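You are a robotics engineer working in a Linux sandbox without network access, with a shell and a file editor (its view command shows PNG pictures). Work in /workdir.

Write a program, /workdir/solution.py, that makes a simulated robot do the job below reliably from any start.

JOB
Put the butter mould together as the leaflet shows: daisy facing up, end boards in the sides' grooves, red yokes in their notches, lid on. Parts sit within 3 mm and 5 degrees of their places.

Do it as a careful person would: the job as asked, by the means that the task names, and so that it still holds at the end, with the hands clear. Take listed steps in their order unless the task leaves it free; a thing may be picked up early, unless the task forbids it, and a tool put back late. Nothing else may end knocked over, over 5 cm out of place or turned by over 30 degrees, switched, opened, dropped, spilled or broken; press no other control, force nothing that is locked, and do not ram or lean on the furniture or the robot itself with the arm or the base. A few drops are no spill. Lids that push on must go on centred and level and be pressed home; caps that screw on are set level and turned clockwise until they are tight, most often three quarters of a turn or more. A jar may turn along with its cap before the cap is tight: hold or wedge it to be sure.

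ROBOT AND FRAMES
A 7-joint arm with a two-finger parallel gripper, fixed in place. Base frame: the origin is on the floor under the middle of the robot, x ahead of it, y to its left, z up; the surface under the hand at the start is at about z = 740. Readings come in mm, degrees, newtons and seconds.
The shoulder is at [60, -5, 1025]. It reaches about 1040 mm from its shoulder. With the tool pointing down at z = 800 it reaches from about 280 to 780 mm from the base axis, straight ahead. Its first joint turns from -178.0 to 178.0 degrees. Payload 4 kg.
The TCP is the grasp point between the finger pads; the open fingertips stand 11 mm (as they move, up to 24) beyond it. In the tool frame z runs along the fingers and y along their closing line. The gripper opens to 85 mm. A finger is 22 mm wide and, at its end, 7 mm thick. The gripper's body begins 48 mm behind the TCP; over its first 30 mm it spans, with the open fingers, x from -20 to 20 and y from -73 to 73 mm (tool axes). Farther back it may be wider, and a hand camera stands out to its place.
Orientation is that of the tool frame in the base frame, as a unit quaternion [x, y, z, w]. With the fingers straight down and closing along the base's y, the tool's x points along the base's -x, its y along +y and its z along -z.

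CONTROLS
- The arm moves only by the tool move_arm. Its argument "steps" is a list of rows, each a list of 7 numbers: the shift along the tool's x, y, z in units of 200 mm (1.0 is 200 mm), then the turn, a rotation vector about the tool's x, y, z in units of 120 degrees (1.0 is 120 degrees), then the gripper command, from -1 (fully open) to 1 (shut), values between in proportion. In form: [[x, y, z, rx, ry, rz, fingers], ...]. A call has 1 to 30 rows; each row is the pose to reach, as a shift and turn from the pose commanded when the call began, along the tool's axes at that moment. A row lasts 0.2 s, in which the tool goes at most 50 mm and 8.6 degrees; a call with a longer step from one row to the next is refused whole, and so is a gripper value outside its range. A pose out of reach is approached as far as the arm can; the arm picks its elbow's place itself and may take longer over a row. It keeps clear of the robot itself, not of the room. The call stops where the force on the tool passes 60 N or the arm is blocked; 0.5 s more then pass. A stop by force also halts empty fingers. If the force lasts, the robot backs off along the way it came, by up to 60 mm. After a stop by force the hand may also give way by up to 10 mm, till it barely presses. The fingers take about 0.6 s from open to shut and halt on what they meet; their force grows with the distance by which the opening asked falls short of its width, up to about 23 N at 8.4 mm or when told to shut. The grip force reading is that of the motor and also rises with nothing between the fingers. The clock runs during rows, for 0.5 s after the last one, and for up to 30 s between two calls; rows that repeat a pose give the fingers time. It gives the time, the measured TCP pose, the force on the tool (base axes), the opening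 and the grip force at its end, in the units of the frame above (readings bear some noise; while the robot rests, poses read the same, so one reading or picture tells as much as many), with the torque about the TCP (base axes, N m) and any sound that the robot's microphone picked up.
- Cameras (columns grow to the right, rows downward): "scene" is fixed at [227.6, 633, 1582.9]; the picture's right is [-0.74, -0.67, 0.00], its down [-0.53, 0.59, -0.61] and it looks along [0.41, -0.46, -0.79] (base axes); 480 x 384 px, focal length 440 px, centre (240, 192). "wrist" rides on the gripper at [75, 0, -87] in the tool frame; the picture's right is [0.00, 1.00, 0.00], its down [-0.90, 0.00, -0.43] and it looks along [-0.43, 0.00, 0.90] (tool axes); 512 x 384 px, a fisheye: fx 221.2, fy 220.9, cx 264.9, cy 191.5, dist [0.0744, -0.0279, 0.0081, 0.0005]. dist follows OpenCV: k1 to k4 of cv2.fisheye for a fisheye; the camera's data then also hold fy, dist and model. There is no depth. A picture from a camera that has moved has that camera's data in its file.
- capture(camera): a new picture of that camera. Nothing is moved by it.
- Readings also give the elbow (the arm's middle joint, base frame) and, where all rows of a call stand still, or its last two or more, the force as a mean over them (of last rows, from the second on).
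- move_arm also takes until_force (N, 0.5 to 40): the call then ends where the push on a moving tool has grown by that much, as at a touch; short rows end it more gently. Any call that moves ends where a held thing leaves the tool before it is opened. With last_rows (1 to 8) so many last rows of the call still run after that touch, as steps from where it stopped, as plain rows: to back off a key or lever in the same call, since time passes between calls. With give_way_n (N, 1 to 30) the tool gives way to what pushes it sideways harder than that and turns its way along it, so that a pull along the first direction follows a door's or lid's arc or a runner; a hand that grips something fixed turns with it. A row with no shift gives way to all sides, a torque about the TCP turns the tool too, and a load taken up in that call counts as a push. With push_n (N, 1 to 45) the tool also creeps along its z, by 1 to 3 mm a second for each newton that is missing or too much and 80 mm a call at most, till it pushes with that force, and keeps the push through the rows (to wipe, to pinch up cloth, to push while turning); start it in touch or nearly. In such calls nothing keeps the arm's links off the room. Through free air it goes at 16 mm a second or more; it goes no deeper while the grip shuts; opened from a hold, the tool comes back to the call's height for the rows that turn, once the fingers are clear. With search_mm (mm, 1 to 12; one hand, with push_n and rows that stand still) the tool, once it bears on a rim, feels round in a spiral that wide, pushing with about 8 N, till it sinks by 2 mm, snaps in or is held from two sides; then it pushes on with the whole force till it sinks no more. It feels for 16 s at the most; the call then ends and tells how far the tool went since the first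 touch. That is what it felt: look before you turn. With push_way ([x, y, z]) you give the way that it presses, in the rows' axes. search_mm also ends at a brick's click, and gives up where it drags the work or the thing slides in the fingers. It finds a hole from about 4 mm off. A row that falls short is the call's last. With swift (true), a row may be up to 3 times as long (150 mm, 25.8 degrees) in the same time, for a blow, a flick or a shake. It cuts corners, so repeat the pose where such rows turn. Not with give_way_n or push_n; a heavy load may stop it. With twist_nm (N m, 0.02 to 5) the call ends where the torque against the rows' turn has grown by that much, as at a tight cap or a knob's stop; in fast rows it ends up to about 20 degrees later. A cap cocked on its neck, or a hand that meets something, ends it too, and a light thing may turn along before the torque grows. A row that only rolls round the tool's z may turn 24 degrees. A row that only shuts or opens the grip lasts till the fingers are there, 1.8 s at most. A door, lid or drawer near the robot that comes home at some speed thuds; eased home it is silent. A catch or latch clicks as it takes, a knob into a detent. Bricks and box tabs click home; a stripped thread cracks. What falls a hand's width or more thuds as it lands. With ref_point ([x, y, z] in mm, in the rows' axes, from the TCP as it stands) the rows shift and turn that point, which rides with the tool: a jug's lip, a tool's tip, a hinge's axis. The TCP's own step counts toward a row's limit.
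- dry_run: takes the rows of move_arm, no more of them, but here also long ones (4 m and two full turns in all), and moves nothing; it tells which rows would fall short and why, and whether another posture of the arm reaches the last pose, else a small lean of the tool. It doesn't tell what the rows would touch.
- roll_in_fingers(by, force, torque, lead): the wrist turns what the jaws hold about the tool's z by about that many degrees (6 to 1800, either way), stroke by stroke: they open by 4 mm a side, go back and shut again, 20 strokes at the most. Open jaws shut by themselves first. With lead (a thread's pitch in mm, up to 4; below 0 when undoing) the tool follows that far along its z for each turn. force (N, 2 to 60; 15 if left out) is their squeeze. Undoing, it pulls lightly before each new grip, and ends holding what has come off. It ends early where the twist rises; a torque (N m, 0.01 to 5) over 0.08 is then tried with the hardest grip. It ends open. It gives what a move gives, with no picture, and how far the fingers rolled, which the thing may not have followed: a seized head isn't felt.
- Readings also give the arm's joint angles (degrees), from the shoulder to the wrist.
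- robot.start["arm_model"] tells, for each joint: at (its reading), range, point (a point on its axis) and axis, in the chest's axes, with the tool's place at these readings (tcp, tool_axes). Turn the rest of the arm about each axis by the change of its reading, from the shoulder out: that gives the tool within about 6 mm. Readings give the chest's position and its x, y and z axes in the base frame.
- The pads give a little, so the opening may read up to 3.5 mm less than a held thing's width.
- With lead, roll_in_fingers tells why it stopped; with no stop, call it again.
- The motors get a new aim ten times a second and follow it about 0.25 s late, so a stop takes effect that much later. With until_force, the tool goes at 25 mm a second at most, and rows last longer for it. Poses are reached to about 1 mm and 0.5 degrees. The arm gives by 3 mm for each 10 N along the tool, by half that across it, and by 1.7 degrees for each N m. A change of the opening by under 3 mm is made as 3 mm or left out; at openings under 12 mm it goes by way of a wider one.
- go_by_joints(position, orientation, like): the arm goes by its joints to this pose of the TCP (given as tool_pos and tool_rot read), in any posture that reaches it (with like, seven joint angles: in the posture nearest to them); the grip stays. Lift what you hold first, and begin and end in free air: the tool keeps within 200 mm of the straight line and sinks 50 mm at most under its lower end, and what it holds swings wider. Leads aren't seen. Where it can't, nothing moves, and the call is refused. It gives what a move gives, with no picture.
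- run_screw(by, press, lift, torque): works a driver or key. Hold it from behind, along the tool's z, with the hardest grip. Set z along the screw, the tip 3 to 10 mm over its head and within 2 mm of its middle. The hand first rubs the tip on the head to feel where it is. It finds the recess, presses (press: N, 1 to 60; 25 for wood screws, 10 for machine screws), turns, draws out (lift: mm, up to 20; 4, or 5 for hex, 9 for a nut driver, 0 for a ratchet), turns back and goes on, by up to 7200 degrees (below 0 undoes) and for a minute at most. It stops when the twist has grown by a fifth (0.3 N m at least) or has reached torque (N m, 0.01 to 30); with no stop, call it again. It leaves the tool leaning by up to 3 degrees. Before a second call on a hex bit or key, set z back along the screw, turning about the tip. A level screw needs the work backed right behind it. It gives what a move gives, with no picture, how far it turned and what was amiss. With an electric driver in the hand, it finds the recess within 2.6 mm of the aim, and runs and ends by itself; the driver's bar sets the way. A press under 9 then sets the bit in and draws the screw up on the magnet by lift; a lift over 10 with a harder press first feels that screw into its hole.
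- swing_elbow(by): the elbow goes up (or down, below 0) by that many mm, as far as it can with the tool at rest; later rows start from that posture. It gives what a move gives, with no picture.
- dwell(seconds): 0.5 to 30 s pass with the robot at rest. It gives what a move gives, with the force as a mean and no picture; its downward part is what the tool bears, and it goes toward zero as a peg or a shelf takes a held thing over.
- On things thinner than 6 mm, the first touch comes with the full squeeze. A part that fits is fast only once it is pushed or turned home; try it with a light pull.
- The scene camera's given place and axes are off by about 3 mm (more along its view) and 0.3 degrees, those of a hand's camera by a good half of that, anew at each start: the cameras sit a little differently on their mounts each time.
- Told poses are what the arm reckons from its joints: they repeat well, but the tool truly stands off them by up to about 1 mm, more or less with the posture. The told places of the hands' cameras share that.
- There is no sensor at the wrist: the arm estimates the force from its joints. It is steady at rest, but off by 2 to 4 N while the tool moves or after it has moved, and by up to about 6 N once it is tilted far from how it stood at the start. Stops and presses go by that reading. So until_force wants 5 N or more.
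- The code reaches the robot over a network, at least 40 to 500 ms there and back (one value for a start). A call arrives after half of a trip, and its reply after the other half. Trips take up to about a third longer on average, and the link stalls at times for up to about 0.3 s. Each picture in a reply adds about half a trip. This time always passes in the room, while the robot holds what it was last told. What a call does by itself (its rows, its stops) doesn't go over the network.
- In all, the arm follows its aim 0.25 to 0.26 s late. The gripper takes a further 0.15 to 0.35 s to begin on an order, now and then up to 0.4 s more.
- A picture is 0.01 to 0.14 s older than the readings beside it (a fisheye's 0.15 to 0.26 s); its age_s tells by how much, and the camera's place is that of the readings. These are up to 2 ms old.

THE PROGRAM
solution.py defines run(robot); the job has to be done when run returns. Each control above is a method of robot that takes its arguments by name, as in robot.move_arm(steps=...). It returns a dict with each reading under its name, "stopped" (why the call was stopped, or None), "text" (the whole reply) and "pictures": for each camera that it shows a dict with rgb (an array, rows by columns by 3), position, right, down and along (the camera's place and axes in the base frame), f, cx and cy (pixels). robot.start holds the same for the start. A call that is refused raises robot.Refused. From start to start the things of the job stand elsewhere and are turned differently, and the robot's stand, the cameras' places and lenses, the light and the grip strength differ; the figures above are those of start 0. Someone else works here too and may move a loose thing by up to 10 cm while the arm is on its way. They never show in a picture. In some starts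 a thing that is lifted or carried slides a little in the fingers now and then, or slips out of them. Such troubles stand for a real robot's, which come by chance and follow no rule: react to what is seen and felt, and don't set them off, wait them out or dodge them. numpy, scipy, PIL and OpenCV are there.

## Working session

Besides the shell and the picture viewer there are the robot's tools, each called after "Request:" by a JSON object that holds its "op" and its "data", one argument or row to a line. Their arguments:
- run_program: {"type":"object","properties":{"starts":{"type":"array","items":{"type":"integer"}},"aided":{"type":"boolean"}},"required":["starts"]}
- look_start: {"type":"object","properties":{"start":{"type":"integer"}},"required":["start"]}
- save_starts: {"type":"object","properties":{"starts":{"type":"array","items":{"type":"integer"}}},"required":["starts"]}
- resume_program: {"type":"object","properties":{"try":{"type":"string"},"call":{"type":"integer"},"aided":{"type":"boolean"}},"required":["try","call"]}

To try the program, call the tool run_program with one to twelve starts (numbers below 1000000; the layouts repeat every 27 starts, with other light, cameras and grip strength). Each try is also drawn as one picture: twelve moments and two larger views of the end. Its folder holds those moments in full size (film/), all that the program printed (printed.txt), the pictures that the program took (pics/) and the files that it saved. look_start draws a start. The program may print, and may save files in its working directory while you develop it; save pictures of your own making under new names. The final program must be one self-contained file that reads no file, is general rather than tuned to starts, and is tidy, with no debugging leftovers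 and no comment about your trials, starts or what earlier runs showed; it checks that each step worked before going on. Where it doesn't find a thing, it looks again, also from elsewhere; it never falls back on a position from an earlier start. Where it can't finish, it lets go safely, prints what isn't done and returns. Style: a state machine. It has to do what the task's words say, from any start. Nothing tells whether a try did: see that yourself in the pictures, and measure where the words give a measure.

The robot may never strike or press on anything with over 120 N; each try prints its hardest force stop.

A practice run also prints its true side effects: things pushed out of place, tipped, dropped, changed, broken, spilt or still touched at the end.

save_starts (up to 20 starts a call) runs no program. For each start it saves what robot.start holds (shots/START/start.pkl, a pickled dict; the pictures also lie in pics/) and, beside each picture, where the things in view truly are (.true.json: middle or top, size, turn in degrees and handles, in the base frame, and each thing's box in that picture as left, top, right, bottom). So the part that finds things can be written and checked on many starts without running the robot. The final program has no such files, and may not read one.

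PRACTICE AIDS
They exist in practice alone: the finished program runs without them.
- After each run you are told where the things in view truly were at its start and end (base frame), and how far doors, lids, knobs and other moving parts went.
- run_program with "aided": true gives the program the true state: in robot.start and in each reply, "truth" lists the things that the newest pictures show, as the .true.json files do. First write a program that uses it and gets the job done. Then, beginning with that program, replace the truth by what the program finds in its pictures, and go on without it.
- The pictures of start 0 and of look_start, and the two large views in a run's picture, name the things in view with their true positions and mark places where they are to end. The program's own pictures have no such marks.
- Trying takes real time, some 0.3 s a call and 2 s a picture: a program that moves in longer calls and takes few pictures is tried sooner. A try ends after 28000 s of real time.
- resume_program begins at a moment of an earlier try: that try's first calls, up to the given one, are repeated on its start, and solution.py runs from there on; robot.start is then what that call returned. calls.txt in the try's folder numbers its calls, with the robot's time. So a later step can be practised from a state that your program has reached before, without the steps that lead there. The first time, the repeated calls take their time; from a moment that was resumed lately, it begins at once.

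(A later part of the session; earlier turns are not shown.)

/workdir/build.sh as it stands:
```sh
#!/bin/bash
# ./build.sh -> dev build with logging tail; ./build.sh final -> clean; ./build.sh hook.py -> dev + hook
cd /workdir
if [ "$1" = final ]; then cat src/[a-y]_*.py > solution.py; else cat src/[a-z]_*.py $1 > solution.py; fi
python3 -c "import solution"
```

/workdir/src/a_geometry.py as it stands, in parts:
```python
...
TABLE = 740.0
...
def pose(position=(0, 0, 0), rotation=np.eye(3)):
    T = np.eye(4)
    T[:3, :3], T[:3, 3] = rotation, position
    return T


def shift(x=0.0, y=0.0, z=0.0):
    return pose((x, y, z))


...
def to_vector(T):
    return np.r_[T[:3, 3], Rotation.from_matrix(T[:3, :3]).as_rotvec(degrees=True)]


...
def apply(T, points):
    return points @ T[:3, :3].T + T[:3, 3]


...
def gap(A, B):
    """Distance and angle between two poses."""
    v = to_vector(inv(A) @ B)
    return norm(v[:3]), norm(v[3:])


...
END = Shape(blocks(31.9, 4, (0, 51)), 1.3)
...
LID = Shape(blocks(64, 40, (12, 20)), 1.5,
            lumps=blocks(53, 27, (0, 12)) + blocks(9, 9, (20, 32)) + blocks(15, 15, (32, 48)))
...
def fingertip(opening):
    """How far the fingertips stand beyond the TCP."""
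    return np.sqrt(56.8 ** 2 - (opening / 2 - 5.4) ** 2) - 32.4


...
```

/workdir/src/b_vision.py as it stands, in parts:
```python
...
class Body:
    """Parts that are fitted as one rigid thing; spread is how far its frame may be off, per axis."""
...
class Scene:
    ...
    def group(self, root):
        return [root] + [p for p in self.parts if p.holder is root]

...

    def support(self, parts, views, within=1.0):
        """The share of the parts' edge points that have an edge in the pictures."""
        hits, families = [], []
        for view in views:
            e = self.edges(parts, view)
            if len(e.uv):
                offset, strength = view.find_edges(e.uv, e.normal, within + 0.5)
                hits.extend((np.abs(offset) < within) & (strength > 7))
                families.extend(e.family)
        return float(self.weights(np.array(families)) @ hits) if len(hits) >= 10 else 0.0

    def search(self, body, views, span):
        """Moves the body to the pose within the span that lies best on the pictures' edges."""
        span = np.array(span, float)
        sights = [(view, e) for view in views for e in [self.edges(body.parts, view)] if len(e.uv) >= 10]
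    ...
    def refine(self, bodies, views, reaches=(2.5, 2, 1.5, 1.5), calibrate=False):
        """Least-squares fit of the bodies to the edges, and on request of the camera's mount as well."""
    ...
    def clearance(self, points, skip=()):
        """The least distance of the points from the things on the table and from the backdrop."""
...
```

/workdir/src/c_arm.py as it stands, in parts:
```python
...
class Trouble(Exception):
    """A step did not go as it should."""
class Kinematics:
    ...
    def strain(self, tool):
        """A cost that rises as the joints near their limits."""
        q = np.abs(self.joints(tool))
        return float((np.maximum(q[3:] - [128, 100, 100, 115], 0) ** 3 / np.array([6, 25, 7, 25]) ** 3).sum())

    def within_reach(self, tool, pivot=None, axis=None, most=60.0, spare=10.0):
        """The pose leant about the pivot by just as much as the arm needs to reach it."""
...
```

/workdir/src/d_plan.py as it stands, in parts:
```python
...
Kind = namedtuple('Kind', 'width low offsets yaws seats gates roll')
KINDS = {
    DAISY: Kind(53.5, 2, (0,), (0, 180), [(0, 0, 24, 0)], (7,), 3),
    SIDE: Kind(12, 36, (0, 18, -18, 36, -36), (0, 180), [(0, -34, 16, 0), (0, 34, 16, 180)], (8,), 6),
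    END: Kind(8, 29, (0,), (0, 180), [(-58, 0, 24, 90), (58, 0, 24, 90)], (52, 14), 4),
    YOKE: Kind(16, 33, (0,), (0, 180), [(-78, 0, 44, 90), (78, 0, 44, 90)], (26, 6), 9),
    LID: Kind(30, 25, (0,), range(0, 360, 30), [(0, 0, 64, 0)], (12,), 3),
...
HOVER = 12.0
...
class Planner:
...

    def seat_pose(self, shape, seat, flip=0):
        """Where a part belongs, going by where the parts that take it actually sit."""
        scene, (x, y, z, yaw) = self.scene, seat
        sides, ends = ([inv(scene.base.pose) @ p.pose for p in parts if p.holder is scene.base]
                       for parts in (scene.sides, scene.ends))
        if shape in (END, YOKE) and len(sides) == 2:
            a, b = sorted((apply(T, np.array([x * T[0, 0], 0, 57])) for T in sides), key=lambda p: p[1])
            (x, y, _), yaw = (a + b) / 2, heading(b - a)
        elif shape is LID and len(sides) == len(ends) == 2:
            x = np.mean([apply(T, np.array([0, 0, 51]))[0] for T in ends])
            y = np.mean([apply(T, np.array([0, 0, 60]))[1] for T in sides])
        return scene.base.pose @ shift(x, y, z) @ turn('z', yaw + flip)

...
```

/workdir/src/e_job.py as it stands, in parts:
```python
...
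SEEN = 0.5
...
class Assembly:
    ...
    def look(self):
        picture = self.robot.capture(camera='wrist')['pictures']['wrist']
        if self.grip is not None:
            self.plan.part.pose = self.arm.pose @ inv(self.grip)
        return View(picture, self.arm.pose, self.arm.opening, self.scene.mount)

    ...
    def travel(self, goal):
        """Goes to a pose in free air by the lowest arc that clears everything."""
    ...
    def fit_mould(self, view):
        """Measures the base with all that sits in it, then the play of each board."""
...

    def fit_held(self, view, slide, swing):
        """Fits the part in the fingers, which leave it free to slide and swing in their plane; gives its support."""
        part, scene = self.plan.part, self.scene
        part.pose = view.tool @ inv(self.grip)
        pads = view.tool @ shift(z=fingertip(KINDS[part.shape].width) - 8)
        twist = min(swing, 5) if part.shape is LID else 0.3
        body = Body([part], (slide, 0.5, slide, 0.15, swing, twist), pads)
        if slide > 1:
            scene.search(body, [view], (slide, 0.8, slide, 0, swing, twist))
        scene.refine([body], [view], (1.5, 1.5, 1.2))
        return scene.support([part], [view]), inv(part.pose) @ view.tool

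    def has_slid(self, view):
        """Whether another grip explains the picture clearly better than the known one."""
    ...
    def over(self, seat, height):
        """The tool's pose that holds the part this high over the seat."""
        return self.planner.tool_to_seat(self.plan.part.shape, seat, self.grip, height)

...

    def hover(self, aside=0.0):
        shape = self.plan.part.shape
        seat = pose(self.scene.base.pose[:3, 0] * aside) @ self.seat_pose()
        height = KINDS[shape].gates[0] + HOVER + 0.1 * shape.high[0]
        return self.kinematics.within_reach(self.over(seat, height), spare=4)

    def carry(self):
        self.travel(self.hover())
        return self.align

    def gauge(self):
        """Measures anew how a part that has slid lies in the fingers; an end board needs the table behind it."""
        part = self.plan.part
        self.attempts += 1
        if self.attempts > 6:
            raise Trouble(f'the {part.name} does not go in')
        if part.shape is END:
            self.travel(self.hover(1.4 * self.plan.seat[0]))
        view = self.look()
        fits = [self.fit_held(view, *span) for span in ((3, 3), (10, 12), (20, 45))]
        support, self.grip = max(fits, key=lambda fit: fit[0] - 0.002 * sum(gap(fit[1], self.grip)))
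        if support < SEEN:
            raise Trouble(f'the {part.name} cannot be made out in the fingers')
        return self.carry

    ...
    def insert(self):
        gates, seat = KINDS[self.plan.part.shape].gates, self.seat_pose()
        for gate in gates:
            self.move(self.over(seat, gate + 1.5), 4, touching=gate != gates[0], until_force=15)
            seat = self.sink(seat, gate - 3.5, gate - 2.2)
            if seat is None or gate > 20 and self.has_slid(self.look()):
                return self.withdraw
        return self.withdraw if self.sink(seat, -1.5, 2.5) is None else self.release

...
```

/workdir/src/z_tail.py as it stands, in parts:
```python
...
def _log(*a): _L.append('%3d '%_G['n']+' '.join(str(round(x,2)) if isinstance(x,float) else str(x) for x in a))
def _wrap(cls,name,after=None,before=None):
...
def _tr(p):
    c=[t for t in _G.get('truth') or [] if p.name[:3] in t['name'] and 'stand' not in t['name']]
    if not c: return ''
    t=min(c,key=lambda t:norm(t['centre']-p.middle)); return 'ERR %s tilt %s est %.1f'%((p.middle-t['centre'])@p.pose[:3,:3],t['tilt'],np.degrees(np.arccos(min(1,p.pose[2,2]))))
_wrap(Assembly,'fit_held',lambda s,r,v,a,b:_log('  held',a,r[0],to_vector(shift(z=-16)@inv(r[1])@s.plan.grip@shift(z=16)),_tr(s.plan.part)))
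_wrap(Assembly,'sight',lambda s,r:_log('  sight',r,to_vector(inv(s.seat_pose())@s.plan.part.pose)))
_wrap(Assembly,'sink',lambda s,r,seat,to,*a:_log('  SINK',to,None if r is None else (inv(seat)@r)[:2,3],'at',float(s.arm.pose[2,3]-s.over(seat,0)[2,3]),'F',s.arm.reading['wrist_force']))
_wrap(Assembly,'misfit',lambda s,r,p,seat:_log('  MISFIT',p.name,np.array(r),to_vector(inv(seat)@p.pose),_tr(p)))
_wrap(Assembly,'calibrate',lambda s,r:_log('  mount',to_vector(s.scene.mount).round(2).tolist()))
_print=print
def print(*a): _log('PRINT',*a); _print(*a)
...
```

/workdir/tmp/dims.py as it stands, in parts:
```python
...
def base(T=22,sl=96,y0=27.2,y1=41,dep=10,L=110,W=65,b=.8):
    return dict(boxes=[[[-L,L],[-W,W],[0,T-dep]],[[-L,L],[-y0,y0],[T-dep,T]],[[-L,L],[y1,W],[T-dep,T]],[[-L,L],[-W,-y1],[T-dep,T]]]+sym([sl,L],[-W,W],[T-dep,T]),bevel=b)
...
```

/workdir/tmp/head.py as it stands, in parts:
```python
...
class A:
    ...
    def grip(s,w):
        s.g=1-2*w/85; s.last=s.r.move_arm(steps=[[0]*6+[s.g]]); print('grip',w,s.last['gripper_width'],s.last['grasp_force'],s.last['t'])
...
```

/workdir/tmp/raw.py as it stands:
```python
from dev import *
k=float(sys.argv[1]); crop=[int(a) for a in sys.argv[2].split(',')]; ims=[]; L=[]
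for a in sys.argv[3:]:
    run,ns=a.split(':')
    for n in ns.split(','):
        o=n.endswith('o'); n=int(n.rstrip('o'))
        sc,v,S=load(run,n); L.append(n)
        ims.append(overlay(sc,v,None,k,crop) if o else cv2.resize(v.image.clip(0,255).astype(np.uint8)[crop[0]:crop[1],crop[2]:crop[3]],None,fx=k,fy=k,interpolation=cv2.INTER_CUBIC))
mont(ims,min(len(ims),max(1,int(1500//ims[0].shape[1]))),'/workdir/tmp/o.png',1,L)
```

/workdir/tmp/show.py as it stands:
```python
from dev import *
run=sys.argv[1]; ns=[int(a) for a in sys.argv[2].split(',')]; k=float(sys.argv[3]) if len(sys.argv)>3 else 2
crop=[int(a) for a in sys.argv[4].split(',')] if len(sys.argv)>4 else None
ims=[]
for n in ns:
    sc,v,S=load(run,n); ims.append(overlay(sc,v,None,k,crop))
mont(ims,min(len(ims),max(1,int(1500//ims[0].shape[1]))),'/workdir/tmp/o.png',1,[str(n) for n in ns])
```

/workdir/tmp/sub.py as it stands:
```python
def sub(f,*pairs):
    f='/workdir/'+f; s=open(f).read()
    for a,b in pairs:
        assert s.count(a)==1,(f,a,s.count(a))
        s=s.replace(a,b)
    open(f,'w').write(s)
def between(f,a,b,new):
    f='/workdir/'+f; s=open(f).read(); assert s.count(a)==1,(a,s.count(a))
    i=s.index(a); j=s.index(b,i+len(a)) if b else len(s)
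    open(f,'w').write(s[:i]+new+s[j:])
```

```bash
cd /workdir; cp -r src src_013; cat > ev <<'E'
#!/usr/bin/env python3
import sys,glob,re
for d in sorted(sum((glob.glob(f'/workdir/runs/{a}*') for a in sys.argv[1:]),[])):
    out=[]; last=''; 
    L=open(d+'/log.txt').read().split('\n')
    for l in L:
        l=re.sub(' +',' ',l).strip(); w=l.split(' ')
        if len(w)<3: continue
        if w[1]=='PLAN': out.append('\n  '+w[0]+' '+w[2]+'('+re.sub(r'(cost|lean|x|open|roll|j7) ',lambda m:m.group(1)[0],l[l.index('cost'):]).replace(' x0','').replace(' r0.0 0.0','').replace(' l0','')+')')
        if w[1]=='STATE' and w[2] not in('begin','calibrate','choose','pick','carry','align','insert','release'): out.append(w[2]+'@'+w[0])
        if w[1]=='held' and w[2]=='20': out.append(l[l.index('['):l.index(']')+1].replace('[ ','['))
        if w[1]=='SINK' and not re.search(r'\[ ?-?0\. -?0\.\]',l): out.append('SINK'+w[2]+l[l.index(w[2],8)+len(w[2]):l.index(' at')]+'@'+w[0])
        if w[1]=='PRINT': out.append('"'+' '.join(w[2:])+'"')
    s=' '.join(out); s='\n'.join(x for x in s.split('\n') if not re.fullmatch(r' +\d+ \w+\(c0\.\d+ o[\d.]+ j[-\d ]+\) ?',x))
    print(d.split('/')[-1],s)
E
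chmod +x ev; ./ev 013; ./lg 013_start7 24 99 1
```

```text
013_start0 survey@1 
  38 side(c1.24 l-8 x20 o28 j-112 -11) gauge@47 [0.9 0.4 0.4 0. 0.1 0. ] 
  60 side(c5.19 l40 x7 o28 r0.5 0.0 j86 -126) 
  79 end(c0.0 o24 j51 -106) withdraw@95 gauge@96 [-2.1 0.2 -0.1 0.1 3.1 0. ] 
  113 end(c0.1 l8 x-2 o24 j60 81) withdraw@129 gauge@130 [-1.5 -0. -0.2 0. 1.1 0. ] 
  147 yoke(c0.0 o32 j11 73) SINK2.5 [0. 2.1]@171 
  176 yoke(c0.52 l8 x-2 o32 j53 80) withdraw@191 gauge@192 [0.7 0. 1.5 -0. -2.2 -0. ] SINK2.5 [-1.2 -1.7]@214 
  219 lid(c0.0 o46 j-30 -16) withdraw@231 gauge@232 [-0.6 0.3 -0.5 -0. -0.4 -0. ] finish@245 "The butter mould is assembled."
013_start2 survey@1 
  19 daisy(c0.0 o69.5 j11 6) gauge@28 [-0.4 0.1 5.9 0. 0.5 0.2] 
  41 side(c0.31 o28 j-132 9) gauge@50 [-0.7 0.2 4.2 0. -0.2 0. ] 
  63 side(c0.41 l16 x3 o28 j61 4) 
  105 end(c0.0 o24 j111 94) gauge@115 [-0.7 0.2 6.5 0.1 1.1 0. ] 
  132 yoke(c0.0 o32 j12 -86) SINK2.5 [ 0. -1.1]@154 
  181 lid(c0.41 l16 x3 o46 j0 10) gauge@191 [-0.3 0.7 -3.2 -0. 1.6 1.3] withdraw@197 gauge@198 [-0.6 1.1 -2. -0.1 1.2 1.5] withdraw@204 gauge@205 [-1.7 1.5 -1.1 -0.1 1.2 1.4] withdraw@211 gauge@212 [-0.4 1.7 -0.3 -0.1 0.2 1.7] finish@225 "The butter mould is assembled."
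013_start3 survey@1 
  40 side(c0.44 l16 x3 o28 j38 -122) 
  60 side(c0.94 l24 x5 o28 j48 120) 
  80 end(c0.0 o24 j-61 -20) SINK10.5 None@114 withdraw@114 gauge@115 [-1.9 -0.1 14.9 -0.1 3.3 0. ] 
  154 yoke(c0.0 o32 j-59 -22) gauge@163 [0.8 0.3 4. -0. -0.2 0. ] 
  201 lid(c0.0 o46 j-61 76) finish@221 "The butter mould is assembled."
013_start4 survey@1 
  38 side(c1.02 l24 x5 o28 j59 -58) SINK4.5 [0. 1.1]@53 
  58 side(c1.4 l-8 x20 o28 j-133 -7) 
  168 lid(c0.0 o46 j110 -12) gauge@177 [-1.2 0.3 0.3 -0. -0.2 -0.3] finish@190 "The butter mould is assembled."
013_start5 survey@1 
  38 side(c0.34 l-8 x2 o28 j-121 -15) 
  57 side(c0.93 l24 x5 o28 j72 -65) SINK4.5 [0. 1.1]@72 
  77 end(c0.0 o24 j-97 -109) withdraw@89 gauge@90 [-2.4 0.3 -0.8 0. 3.6 0.1] 
  107 end(c0.17 l8 x-2 o24 j88 78) withdraw@120 gauge@121 [0.1 0.1 -0.6 0.1 -0.7 0. ] 
  138 yoke(c0.0 o32 j51 65) SINK2.5 [0. 2.1]@162 
  189 lid(c0.0 o46 j-47 -21) finish@209 "The butter mould is assembled."
013_start6 survey@1 
  40 side(c0.15 l8 x2 o28 j60 -124) 
  60 side(c0.88 l16 x3 o28 j66 87) 
  80 end(c0.0 o24 j79 -22) withdraw@95 gauge@96 [-0.6 0.3 0.3 0.2 -0.6 0. ] 
  179 lid(c0.0 o46 j-50 62) gauge@189 [-1.1 0.1 0.4 0. -0.1 0. ] finish@202 "The butter mould is assembled."
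013_start7 survey@1 
  19 daisy(c0.0 o69.5 j-79 -97) "carry: the daisy plate is not between the fingers"
013_start8 survey@1 
  60 side(c4.89 l24 x5 o28 r1.62 0.0 j89 -120) 
  102 end(c0.1 l8 x2 o24 j-52 -2) 
  146 yoke(c0.0 o32 j76 15) SINK2.5 [0. 1.1]@164 
  169 lid(c0.0 o46 j-64 95) gauge@179 [-1.4 0.3 -0.2 -0. -0.1 -0.1] withdraw@185 gauge@186 [-1.2 0.1 0.3 0. -0.2 -0.1] finish@199 "The butter mould is assembled."
 24 . move 3 77.1 [430.5, -95.6, 780.0] F [-0.6, -1.1, 2.0] w 70.0 q [ 5 37 27 119 -32 31 -48] 
 25 . move 5 78.7 [429.6, -95.1, 762.3] F [-1.2, -0.6, 1.3] w 70.4 q [ 3 39 25 120 -34 28 -46] 
 26 . move 1 80.4 [429.7, -95.1, 762.5] F [-0.8, -0.7, 0.4] w 53.6 q [ 3 39 25 120 -34 28 -46] 
 27 . move 5 82.0 [430.3, -95.5, 782.1] F [-1.0, 0.1, -1.1] w 53.6 q [ 4 36 27 119 -32 32 -48] 
 27 STATE carry cpu 19
 28 . move 20 84.9 [534.7, 45.4, 822.0] F [-0.6, -0.8, 1.6] w 0.0 q [ 24 40 29 99 -25 48 -66] stopped in row 11: the held thing left the tool; the commanded pose is now t
 28 PRINT carry: the daisy plate is not between the fingers
```

```bash
cd /workdir && f(){ ./lg $1 $2 $3 1 | grep -v 'held 3\|held 10\|STATE' | sed 's/ w [0-9.]* q \[.*\]//'; echo; }; f 013_start0 88 96; f 013_start0 123 130;  f 013_start0 156 176; f 013_start3 86 99; f 013_start5 86 90
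```

```text
 88 . move 6 175.6 [617.6, 174.0, 884.4] F [0.2, -1.0, 0.4] 
 89 held 0.12 0.82 [-0. 0.3 -0. 0. -0. 0.1] ERR [-0. -0.5 0.5] tilt 0 est 0.4
 89 rest base 4 0.87 [676.4 174.8 740.1] 0.16
 89 sight True [ 0.3 -0.9 66.9 0.4 0.1 0.1]
 90 . move 2 177.0 [619.4, 173.9, 880.5] F [-0.5, -0.6, 1.5] 
 91 . move 3 178.2 [618.7, 174.4, 873.2] F [0.1, -0.2, 1.3] 
 92 held 0.12 0.74 [-0. 0.4 -0. 0.1 -0. 0.1] ERR [-0.3 -0.7 0.4] tilt 0 est 0.2
 92 rest base 4 0.88 [676.4 174.8 739.8] 0.12
 92 sight True [ 0.2 -0.3 56.1 -0.1 -0.1 0.1]
 93 . move 2 179.5 [619.1, 174.5, 871.1] F [1.2, 0.4, 0.8] 
 94 . move 4 180.9 [619.1, 174.4, 865.8] F [0.7, 0.5, 1.1] 
 94 SINK 48.5 [0. 0.] at 48.65 F [0.7, 0.5, 1.1]
 95 held 0.12 0.66 [-0. 0.4 -0.1 0.1 -0. 0.1] ERR [-0.3 -0.4 1. ] tilt 0 est 0.2
 96 . move 5 182.7 [619.0, 174.8, 884.8] F [0.2, 0.3, 0.0] 

123 held 0.12 0.72 [-0. -0.1 -0. -0. -0. -0. ] ERR [ 0.3 -0.4 0.1] tilt 0 est 0.1
123 rest base 5 0.87 [676.2 174.3 740.1] 0.21
123 sight True [ 0.7 -0.9 67.5 -0.1 -0.1 -0.4]
124 . move 2 223.3 [735.1, 173.1, 882.4] F [1.4, -1.1, 0.1] 
125 . move 3 224.5 [734.4, 173.5, 874.7] F [1.6, -0.1, 1.5] 
126 held 0.12 0.75 [-0.1 -0.1 -0. 0. -0. -0. ] ERR [ 1.1 -0.4 0.5] tilt 0 est 0.1
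126 rest base 5 0.86 [676.3 174.2 740.1] 0.22
126 sight True [ 0.7 0.3 56. -0.1 -0. 0.2]
127 . move 2 225.9 [735.2, 172.6, 872.6] F [1.2, 1.3, 2.5] 
128 . move 4 227.3 [734.6, 173.0, 866.7] F [-0.7, 0.4, 0.0] 
128 SINK 48.5 [0. 0.] at 47.95 F [-0.7, 0.4, 0.0]
129 held 0.12 0.8 [-0.1 0.2 -0. 0. -0. 0. ] ERR [0.6 0.2 0.5] tilt 0 est 0.1
130 . move 5 229.1 [734.5, 173.0, 886.1] F [0.4, 0.8, 2.1] 

156 held 0.12 0.97 [-0.1 0.1 -0.1 -0. -0.1 0. ] ERR [0.1 0.7 0.6] tilt 1 est 0.3
156 rest base 6 0.83 [676.6 174.7 740. ] 0.21
156 sight True [ 0.1 0.8 43.6 0.1 0.3 -0.2]
157 . move 2 267.6 [598.6, 173.9, 880.6] F [0.6, 0.3, 1.9] 
158 . move 3 268.8 [598.5, 174.2, 871.7] F [1.2, 0.3, 0.7] 
159 held 0.12 0.93 [-0.1 0.2 -0.1 -0. -0.1 -0.1] ERR [0.1 0.1 0.5] tilt 1 est 0.3
159 rest base 6 0.83 [676.5 174.7 740.2] 0.14
159 sight True [ 0.2 0.1 30.2 -0.3 0.1 0.2]
160 . move 2 270.2 [599.0, 174.3, 869.8] F [0.0, -0.3, 0.8] 
161 . move 4 271.6 [598.9, 173.4, 863.7] F [0.9, 0.2, 0.5] 
161 SINK 22.5 [0. 0.] at 22.24 F [0.9, 0.2, 0.5]
162 held 0.12 0.96 [-0.1 -0. -0.2 -0. -0.2 -0.2] ERR [-0.5 0.1 0.5] tilt 1 est 0.1
163 . move 5 273.4 [599.3, 173.7, 849.2] F [1.3, 0.3, 0.3] 
164 . move 4 274.8 [599.3, 173.8, 847.4] F [0.9, -0.3, 5.6] 
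165 . move 2 275.8 [599.1, 173.8, 847.4] F [2.8, -0.8, 5.0] 
166 . move 2 276.8 [599.2, 173.6, 847.4] F [2.0, -0.3, 5.4] 
167 . move 2 277.7 [599.4, 173.6, 847.5] F [-0.3, -0.3, 6.4] 
168 . move 2 278.7 [599.8, 174.0, 847.5] F [-0.7, -3.2, 5.8] 
169 . move 2 279.7 [599.8, 174.2, 847.5] F [0.9, -3.4, 5.1] 
170 . move 2 280.7 [599.8, 174.2, 847.5] F [0.9, -3.3, 5.1] 
171 . move 2 281.6 [597.3, 174.2, 843.8] F [0.1, -1.8, 1.5] 
171 SINK 2.5 [0. 2.1] at 2.39 F [0.1, -1.8, 1.5]
172 . move 3 282.8 [597.3, 173.9, 841.7] F [-0.8, -0.3, 4.7] 
172 SINK -1.5 [ 0. -0.] at 0.29 F [-0.8, -0.3, 4.7]
173 . move 2 283.8 [597.3, 173.9, 841.7] F [-0.3, -0.2, 2.4] 
174 . move 1 285.3 [597.3, 173.9, 841.7] F [-0.5, -0.2, 2.0] 
175 . move 5 286.9 [597.1, 173.9, 871.2] F [-0.2, 0.5, -0.6] 
176 rest base 6 0.84 [675.6 175.1 739.8] 0.07
176 MISFIT yoke [0.6 0.1] [-0.2 0.5 -0.1 -0.1 -0.1 0. ] ERR [ 0.1 0.5 -0.2] tilt 0 est 0.1
176 PLAN yoke [556.7 411.4 761.3] (78, 0, 44, 90) cost 0.52 lean 8 x -2 open 32 roll 0.0 0.0 j7 53 80

 86 . move 7 181.3 [680.0, -39.5, 799.8] F [-2.9, 0.5, 1.1] 
 87 . move 1 182.5 [680.1, -39.9, 800.0] F [-2.4, 0.4, 1.2] 
 88 . move 5 184.1 [679.5, -40.0, 820.0] F [-1.5, -0.8, -0.6] 
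 89 . move 20 189.0 [536.8, 155.9, 884.3] F [-1.6, 0.5, 1.3] 
 90 held 0.12 0.64 [ 0. 0.1 0. -0.1 0. 0. ] ERR [1.2 0.2 0.4] tilt 0 est 0.1
 90 rest base 4 0.82 [534.6 98.5 740.2] 87.52
 90 sight True [ 0.7 0.4 66.7 -0.1 0. -0.1]
 91 . move 2 190.4 [536.9, 155.9, 879.8] F [-1.5, 0.7, 1.6] 
 92 . move 3 191.6 [537.2, 156.0, 873.9] F [-1.6, 0.6, 0.8] 
 93 held 0.12 0.58 [ 0.1 -0. 0. -0.1 0. 0. ] ERR [ 0.8 -0. -0. ] tilt 0 est 0.1
 93 rest base 4 0.84 [534.6 98.7 740.2] 87.5
 93 sight True [ 0.2 0.4 56.3 -0. -0.1 -0.1]
 94 . move 2 193.0 [537.6, 156.1, 870.9] F [-2.0, 0.2, 1.4] 
 95 . move 4 194.5 [538.2, 156.4, 866.5] F [-2.3, -1.1, 2.2] 
 95 SINK 48.5 [0. 0.] at 48.86 F [-2.3, -1.1, 2.2]
 96 held 0.12 0.63 [ 0.1 0.1 0.1 -0.1 0. 0. ] ERR [ 0.7 -0.3 0.5] tilt 0 est 0.0
 97 . move 10 197.3 [537.7, 156.5, 832.7] F [-1.5, 1.2, 0.3] 
 98 . move 4 198.8 [538.1, 156.5, 832.2] F [-3.0, 0.5, 6.4] 
 99 . move 2 199.8 [538.2, 156.4, 832.2] F [-3.6, 1.2, 8.1] 

 86 held 0.12 0.47 [-0. 0. 0. 0. -0. -0.] ERR [-0.4 0.2 -0.5] tilt 0 est 0.4
 86 rest base 4 0.85 [572.5 191.5 740.1] -0.62
 86 sight True [-0.1 0. 66.9 0.4 -0.3 -0.2]
 87 . move 2 169.6 [631.2, 190.3, 880.6] F [1.8, -0.6, -0.1] 
 88 . move 3 170.7 [631.1, 191.2, 873.7] F [1.3, -1.1, 0.1] 
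 89 held 0.12 0.39 [-0. 0.1 0. 0. -0. 0. ] ERR [ 0.1 -0. -0.2] tilt 0 est 0.2
 89 sight False [ 0.3 -0.4 56.2 0. -0.1 -0.1]
 90 . move 4 172.5 [630.5, 190.4, 884.7] F [1.1, -0.7, -0.2] 
```

```bash
cd /workdir && f(){ ./lg $1 $2 $3 1 | grep -v 'held 3\|held 10\|STATE' | sed 's/ w [0-9.]* q \[.*\]//'; echo; }; f 013_start3 100 131 | awk 'NR%2==1 || !/ \. /'; f 013_start2 190 204; cd tmp; python3 raw.py 3 60,260,185,350 013_start0:95,162o,176o 013_start3:96o 013_start5:89 013_start2:196o
```

```text
100 . move 2 200.8 [538.5, 156.5, 832.2] F [-4.8, 0.8, 8.5] 
102 . move 2 202.8 [538.5, 156.7, 832.2] F [-2.7, -0.2, 8.4] 
104 . move 2 204.8 [538.4, 156.6, 832.2] F [-0.1, 1.8, 6.3] 
106 . move 2 207.0 [538.6, 156.0, 832.2] F [-4.4, 1.8, 8.1] 
108 . move 2 208.9 [538.9, 156.7, 832.0] F [-4.9, -0.5, 8.4] 
110 . move 2 210.9 [538.9, 157.6, 832.0] F [-2.5, -2.2, 9.2] 
112 . move 2 212.9 [538.6, 157.6, 832.0] F [1.0, -0.5, 6.6] 
114 . move 2 214.9 [538.2, 156.4, 831.9] F [0.4, 1.6, 6.6] 
114 SINK 10.5 None at 14.24 F [0.4, 1.6, 6.6]
115 . move 13 218.1 [537.3, 156.4, 885.3] F [-0.2, -1.8, 0.2] 
117 held 20 0.89 [-1.9 -0.1 14.9 -0.1 3.3 0. ] ERR [ 1.9 -0.4 -0.4] tilt 0 est 3.3
119 held 0.12 0.64 [-1.9 -0.2 14.9 -0. 3.3 0. ] ERR [ 1.6 0.2 -0.5] tilt 3 est 0.2
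119 rest base 4 0.85 [535. 98.4 740.5] 87.87
119 sight True [-0.1 0.4 66.5 0.1 0.2 -0.3]
121 . move 3 225.6 [541.0, 155.6, 888.7] F [-1.0, -0.6, 0.7] 
122 held 0.12 0.66 [-1.9 -0.2 14.9 -0. 3.3 -0. ] ERR [1.6 0.2 0.1] tilt 3 est 0.2
122 rest base 4 0.85 [534.7 98.6 740.2] 87.83
122 sight True [-0.5 0.4 56.4 0.1 0.1 0.2]
123 . move 2 227.0 [540.3, 156.3, 885.4] F [-1.0, -1.0, 0.1] 
124 SINK 48.5 [ 0. -0.] at 48.1 F [-1.1, -1.6, -0.5]
125 held 0.12 0.78 [-2. -0.3 14.8 0. 3.2 -0. ] ERR [ 2.1 -0.5 -0.1] tilt 4 est 0.2
126 . move 10 231.3 [540.8, 156.0, 847.6] F [-0.4, -0.1, -0.1] 
127 SINK 10.5 [ 0. -0.] at 10.54 F [-0.1, -0.2, -0.6]
128 SINK -1.5 [ 0. -0.] at 1.34 F [-3.1, -0.5, 4.9]
130 . move 1 236.9 [540.9, 155.9, 833.7] F [-1.1, 0.1, -1.0] 

190 . move 1 354.3 [583.7, 167.6, 884.2] F [1.0, -1.0, -2.5] 
191 held 0.12 0.57 [-0. 0.3 0. -0. 0. 0. ] ERR [-0.5 0.8 0.5] tilt 3 est 0.3
191 sight False [-0.5 0.3 29.3 0.2 -0. -0.3]
192 held 20 0.96 [-0.3 0.7 -3.2 -0. 1.6 1.3] ERR [-0.1 0.2 3.5] tilt 3 est 1.7
193 . move 5 357.0 [584.7, 169.2, 882.2] F [-0.4, 2.3, -1.6] 
194 held 0.12 1.0 [-0.3 0.8 -3.1 -0.1 1.5 1.3] ERR [0.7 0.8 3.3] tilt 4 est 0.2
194 rest base 8 0.92 [586.2 168.4 740.3] 23.49
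194 sight True [-0.5 -0.2 30. 0.2 -0. 0.1]
195 . move 2 358.6 [584.7, 169.2, 877.8] F [-0.1, -0.3, -1.0] 
196 . move 3 359.9 [584.5, 168.7, 868.1] F [0.7, 0.5, 0.7] 
197 held 0.12 0.64 [-0.4 0.9 -3.1 -0.1 1.5 1.3] ERR [-0.1 0.7 3.2] tilt 4 est 0.2
197 sight False [-0. 0.2 15.9 0.2 -0.1 0.1]
198 . move 4 361.9 [584.6, 168.8, 882.4] F [1.7, -0.5, -2.2] 
199 held 20 1.0 [-0.6 1.1 -2. -0.1 1.2 1.5] ERR [-0.2 0.7 2.4] tilt 3 est 0.4
200 . move 5 364.1 [584.2, 168.7, 883.6] F [1.8, -1.4, -3.1] 
201 held 0.12 1.0 [-0.4 1.2 -1.9 -0.1 1.3 1.5] ERR [-0.3 0.8 2.6] tilt 3 est 0.4
201 rest base 8 0.96 [586.4 168.1 740.1] 23.44
201 sight True [-0.3 -0.1 30.5 0.1 0.3 0. ]
202 . move 2 365.7 [584.4, 168.8, 879.5] F [-0.9, 0.5, -1.5] 
203 . move 4 367.2 [584.3, 168.3, 868.8] F [1.3, -0.1, 0.6] 
204 held 0.12 0.69 [-0.4 1.3 -1.9 -0.1 1.3 1.4] ERR [-0.3 1.3 1.8] tilt 3 est 0.4
204 sight False [-0.3 0.3 15.7 -0. 0.3 0.1]
Traceback (most recent call last):
  File "/workdir/tmp/raw.py", line 7, in <module>
    sc,v,S=load(run,n); L.append(n)
           ~~~~^^^^^^^
  File "/workdir/tmp/dev.py", line 18, in load
    d=glob.glob(f'/workdir/runs/{run}*')[0]; A=pickle.load(open(d+'/snaps.pkl','rb')); S=A[n]
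                                                                                         ~^^^
KeyError: 196
```

View /workdir/tmp/o.png

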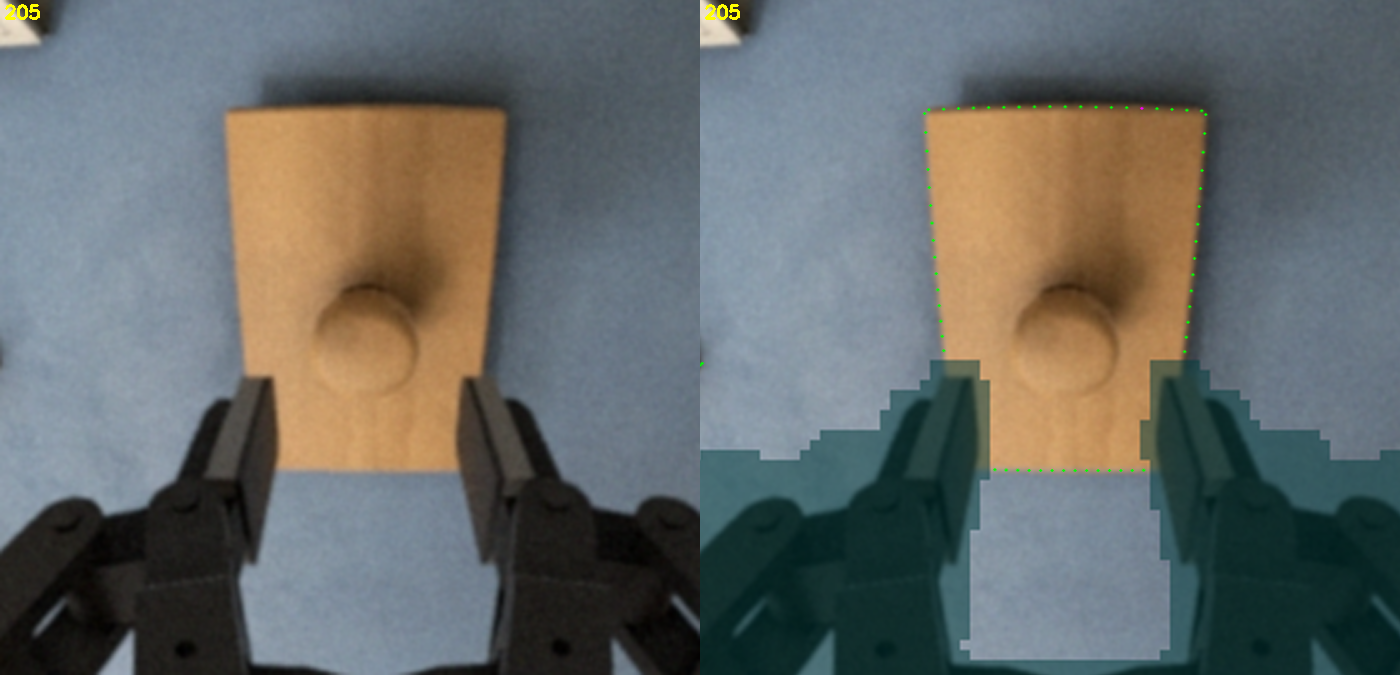

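```bash
cd /workdir/tmp; rm o.png; python3 raw.py 2.5 50,310,165,365 013_start0:95,162o,176o 013_start3:96o 013_start5:89 013_start2:197o
```

```text
(no output)
```

View /workdir/tmp/o.png

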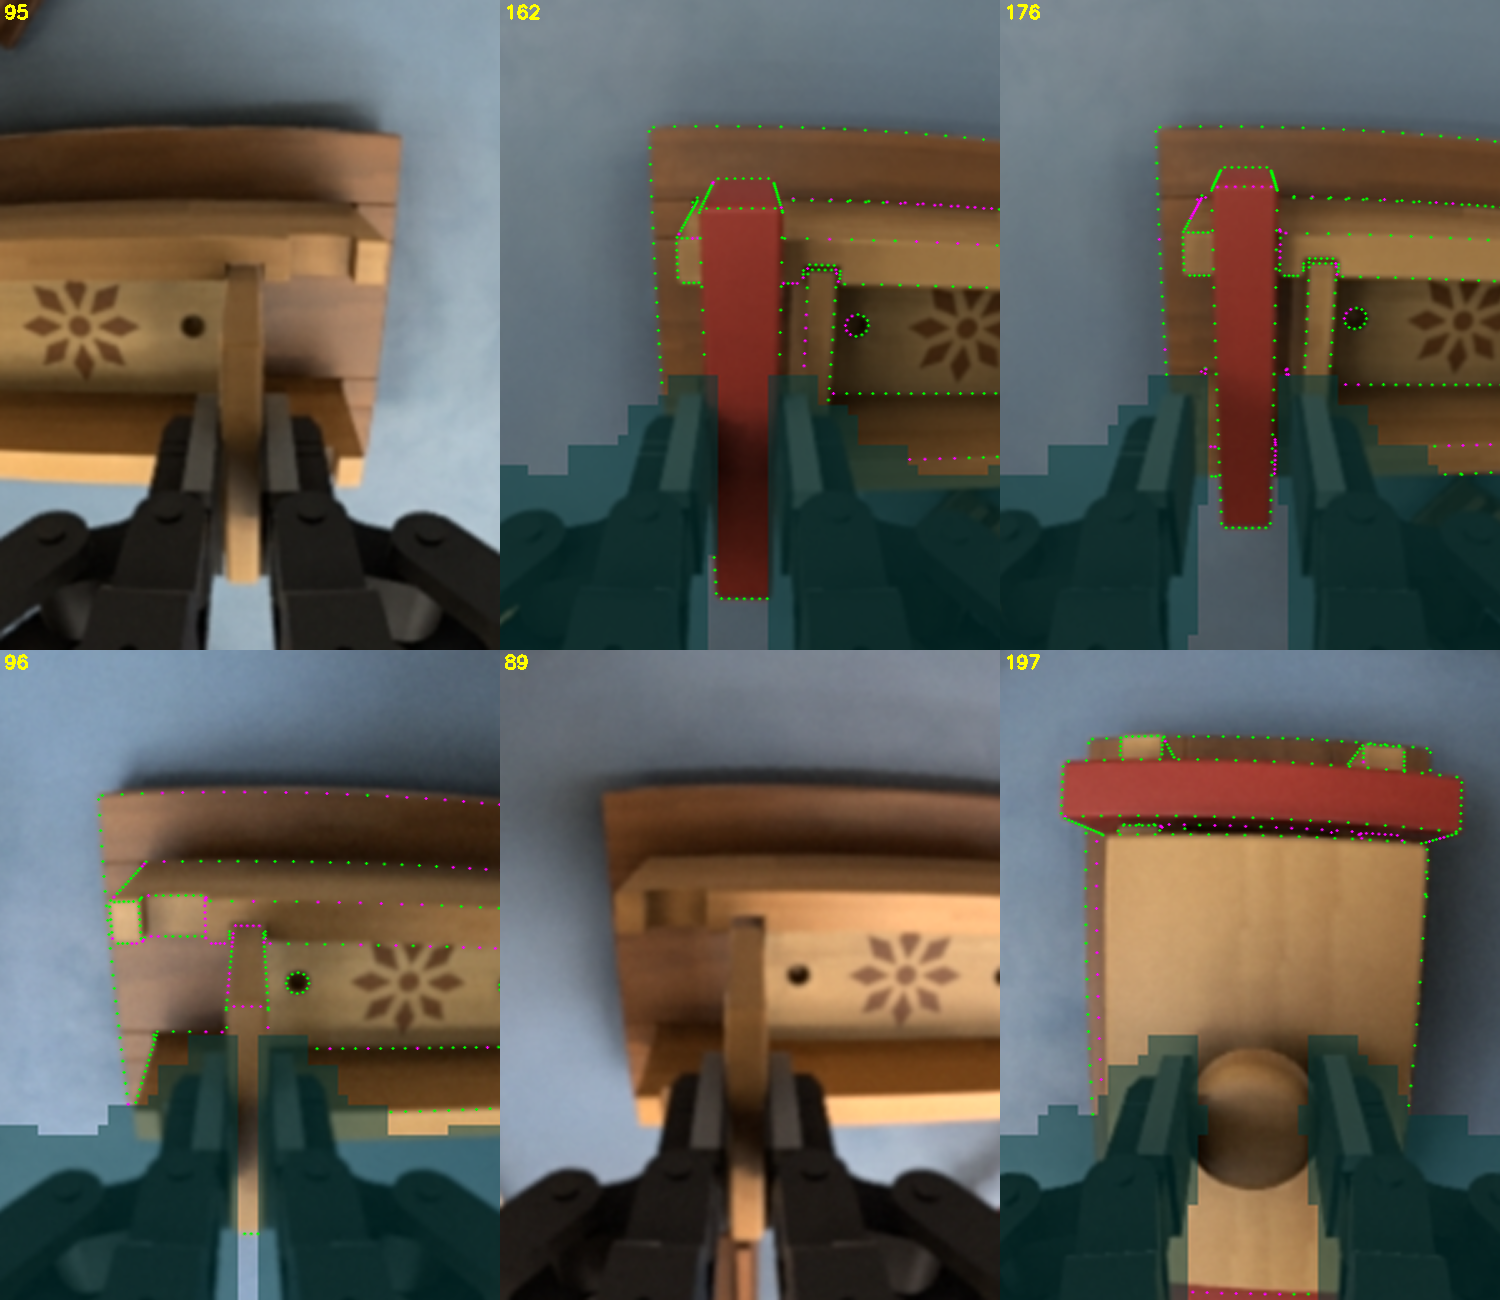

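```bash
cd /workdir/tmp && python3 - <<'E'
from sub import *
sub('src/b_vision.py',("def support(self, parts, views, within=1.0):\n        \"\"\"The share of the parts' edge points that have an edge in the pictures.\"\"\"","def support(self, parts, views, within=1.0, family=None):\n        \"\"\"The share of the parts' edge points, or of one family of them, that have an edge in the pictures.\"\"\""),
("""                hits.extend((np.abs(offset) < within) & (strength > 7))
                families.extend(e.family)
        return float(self.weights(np.array(families)) @ hits) if len(hits) >= 10 else 0.0
""","""                hits.extend((np.abs(offset) < within) & (strength > 7))
                families.extend(e.family)
        if len(hits) < 10:
            return 0.0
        weights = self.weights(np.array(families)) * [family in (None, f) for f in families]
        return float(weights @ hits / max(weights.sum(), 1e-9))
"""))
between('src/e_job.py','    def fit_held(self','    def seat_pose(self','''    def fit_held(self, view, along, down, swing):
        """Fits the part within these bounds of its known place in the fingers; gives the support and the grip."""
        part, scene = self.plan.part, self.scene
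        part.pose = shift(z=-np.mean(down)) @ view.tool @ inv(self.grip)
        pads = apply(view.tool, np.array([0, 0, fingertip(KINDS[part.shape].width) - 8]))
        drop, twist = np.ptp(down) / 2, min(swing, 5) if part.shape is LID else 0.3
        body = Body([part], (along / 2, 0.5, drop, 0.15, swing / 2, twist), pose(pads, part.pose[:3, :3]))
        if drop > 1:
            scene.search(body, [view], (along, 0.8, drop, 0, swing, twist))
        scene.refine([body], [view], (1.5, 1.5, 1.2))
        return scene.support([part], [view]), inv(part.pose) @ view.tool

    def track_held(self, view):
        """Follows the part if it has slid down in the fingers; gives by how much, or None if it has gone astray."""
        part, scene, before = self.plan.part, self.scene, self.grip
        part.foot_hidden = True
        lower_support, lower = self.fit_held(view, 1, (1, 23), 1.5)
        _, self.grip = self.fit_held(view, 0.25, (-0.12, 0.12), 0.25)
        if lower_support > scene.support([part], [view], 1.3) + 0.08:
            self.grip, part.pose = lower, view.tool @ inv(lower)
        astray = scene.support([part], [view], 1.3, family=1) < 0.3
        part.foot_hidden = False
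        return None if astray else gap(inv(before), inv(self.grip))[0]

    def sight(self):
        """Measures the held part and the mould in one picture; tells whether the part was made out."""
        view = self.look()
        if self.track_held(view) is None:
            return False
        self.fit_mould(view)
        return True

''')
between('src/e_job.py','        if part.shape is END:\n            self.travel(self.hover(1.4','        if support < SEEN:\n            raise Trouble(f\'the {part.name} cannot','''        self.travel(self.beside_mould())
        view = self.look()
        fits = [self.fit_held(view, *span) for span in ((1, (-4, 22), 1.5), (4, (-4, 12), 10), (15, (-10, 22), 45))]
        support, self.grip = max(fits, key=lambda fit: fit[0] - 0.06 * [f is fit for f in fits].index(True))
''')
between('src/e_job.py','    def hover(self','    def carry(self','''    def hover(self, x=0.0, y=0.0):
        shape = self.plan.part.shape
        seat = pose(self.scene.base.pose[:3, :2] @ [x, y]) @ self.seat_pose()
        height = KINDS[shape].gates[0] + HOVER + 0.1 * shape.high[0]
        return self.kinematics.within_reach(self.over(seat, height), spare=4)

    def beside_mould(self):
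        """A hover over bare table."""
        def cost(tool):
            below = apply(shift(z=TABLE - (tool @ inv(self.grip))[2, 3]) @ tool @ inv(self.grip), part.shape.skin)
            return (gap(tool, self.arm.aim)[0] / 100 + gap(tool, self.hover())[1] / 5 + self.kinematics.strain(tool)
                    - min(self.scene.clearance(below, [part]), 20) / 5)

        part = self.plan.part
        return min((self.hover(r * np.cos(a), r * np.sin(a)) for r in (80, 120, 160, 200)
                    for a in np.arange(8) * np.pi / 4), key=cost)

''')
sub('src/e_job.py',("""            if seat is None or gate > 20 and self.has_slid(self.look()):
                return self.withdraw
""","""            if seat is None:
                return self.withdraw
            if gate > 20:
                slid = self.track_held(self.look())
                if slid is None or slid > 1.5:
                    return self.withdraw
"""))
sub('src/d_plan.py',("Kind(12, 36,","Kind(12, 33,"),("Kind(8, 29,","Kind(8, 22,"),("Kind(16, 33,","Kind(16, 32.5,"))
between('src/z_tail.py',"_wrap(Assembly,'fit_held'","_wrap(Assembly,'sight'","""def _gv(s,g): return to_vector(shift(z=-16)@inv(g)@s.plan.grip@shift(z=16))
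_wrap(Assembly,'fit_held',lambda s,r,v,a,*b:_log('  fit',a,r[0],_gv(s,r[1]),_tr(s.plan.part)))
_wrap(Assembly,'track_held',lambda s,r,v:_log('  held',r,_gv(s,s.grip),_tr(s.plan.part)))
""")
sub('src/z_tail.py',("_wrap(Assembly,'calibrate',","_wrap(Assembly,'gauge',lambda s,r:_log('  held 20',_gv(s,s.grip)))\n_wrap(Assembly,'calibrate',"))
sub('ev',("w[2]=='20'","w[2]!='None' and float(w[2])>1.2"),(".replace('[ ','['))",".replace('[ ','[')+'@'+w[0])"))
E
../build.sh
```

```text
(no output)
```

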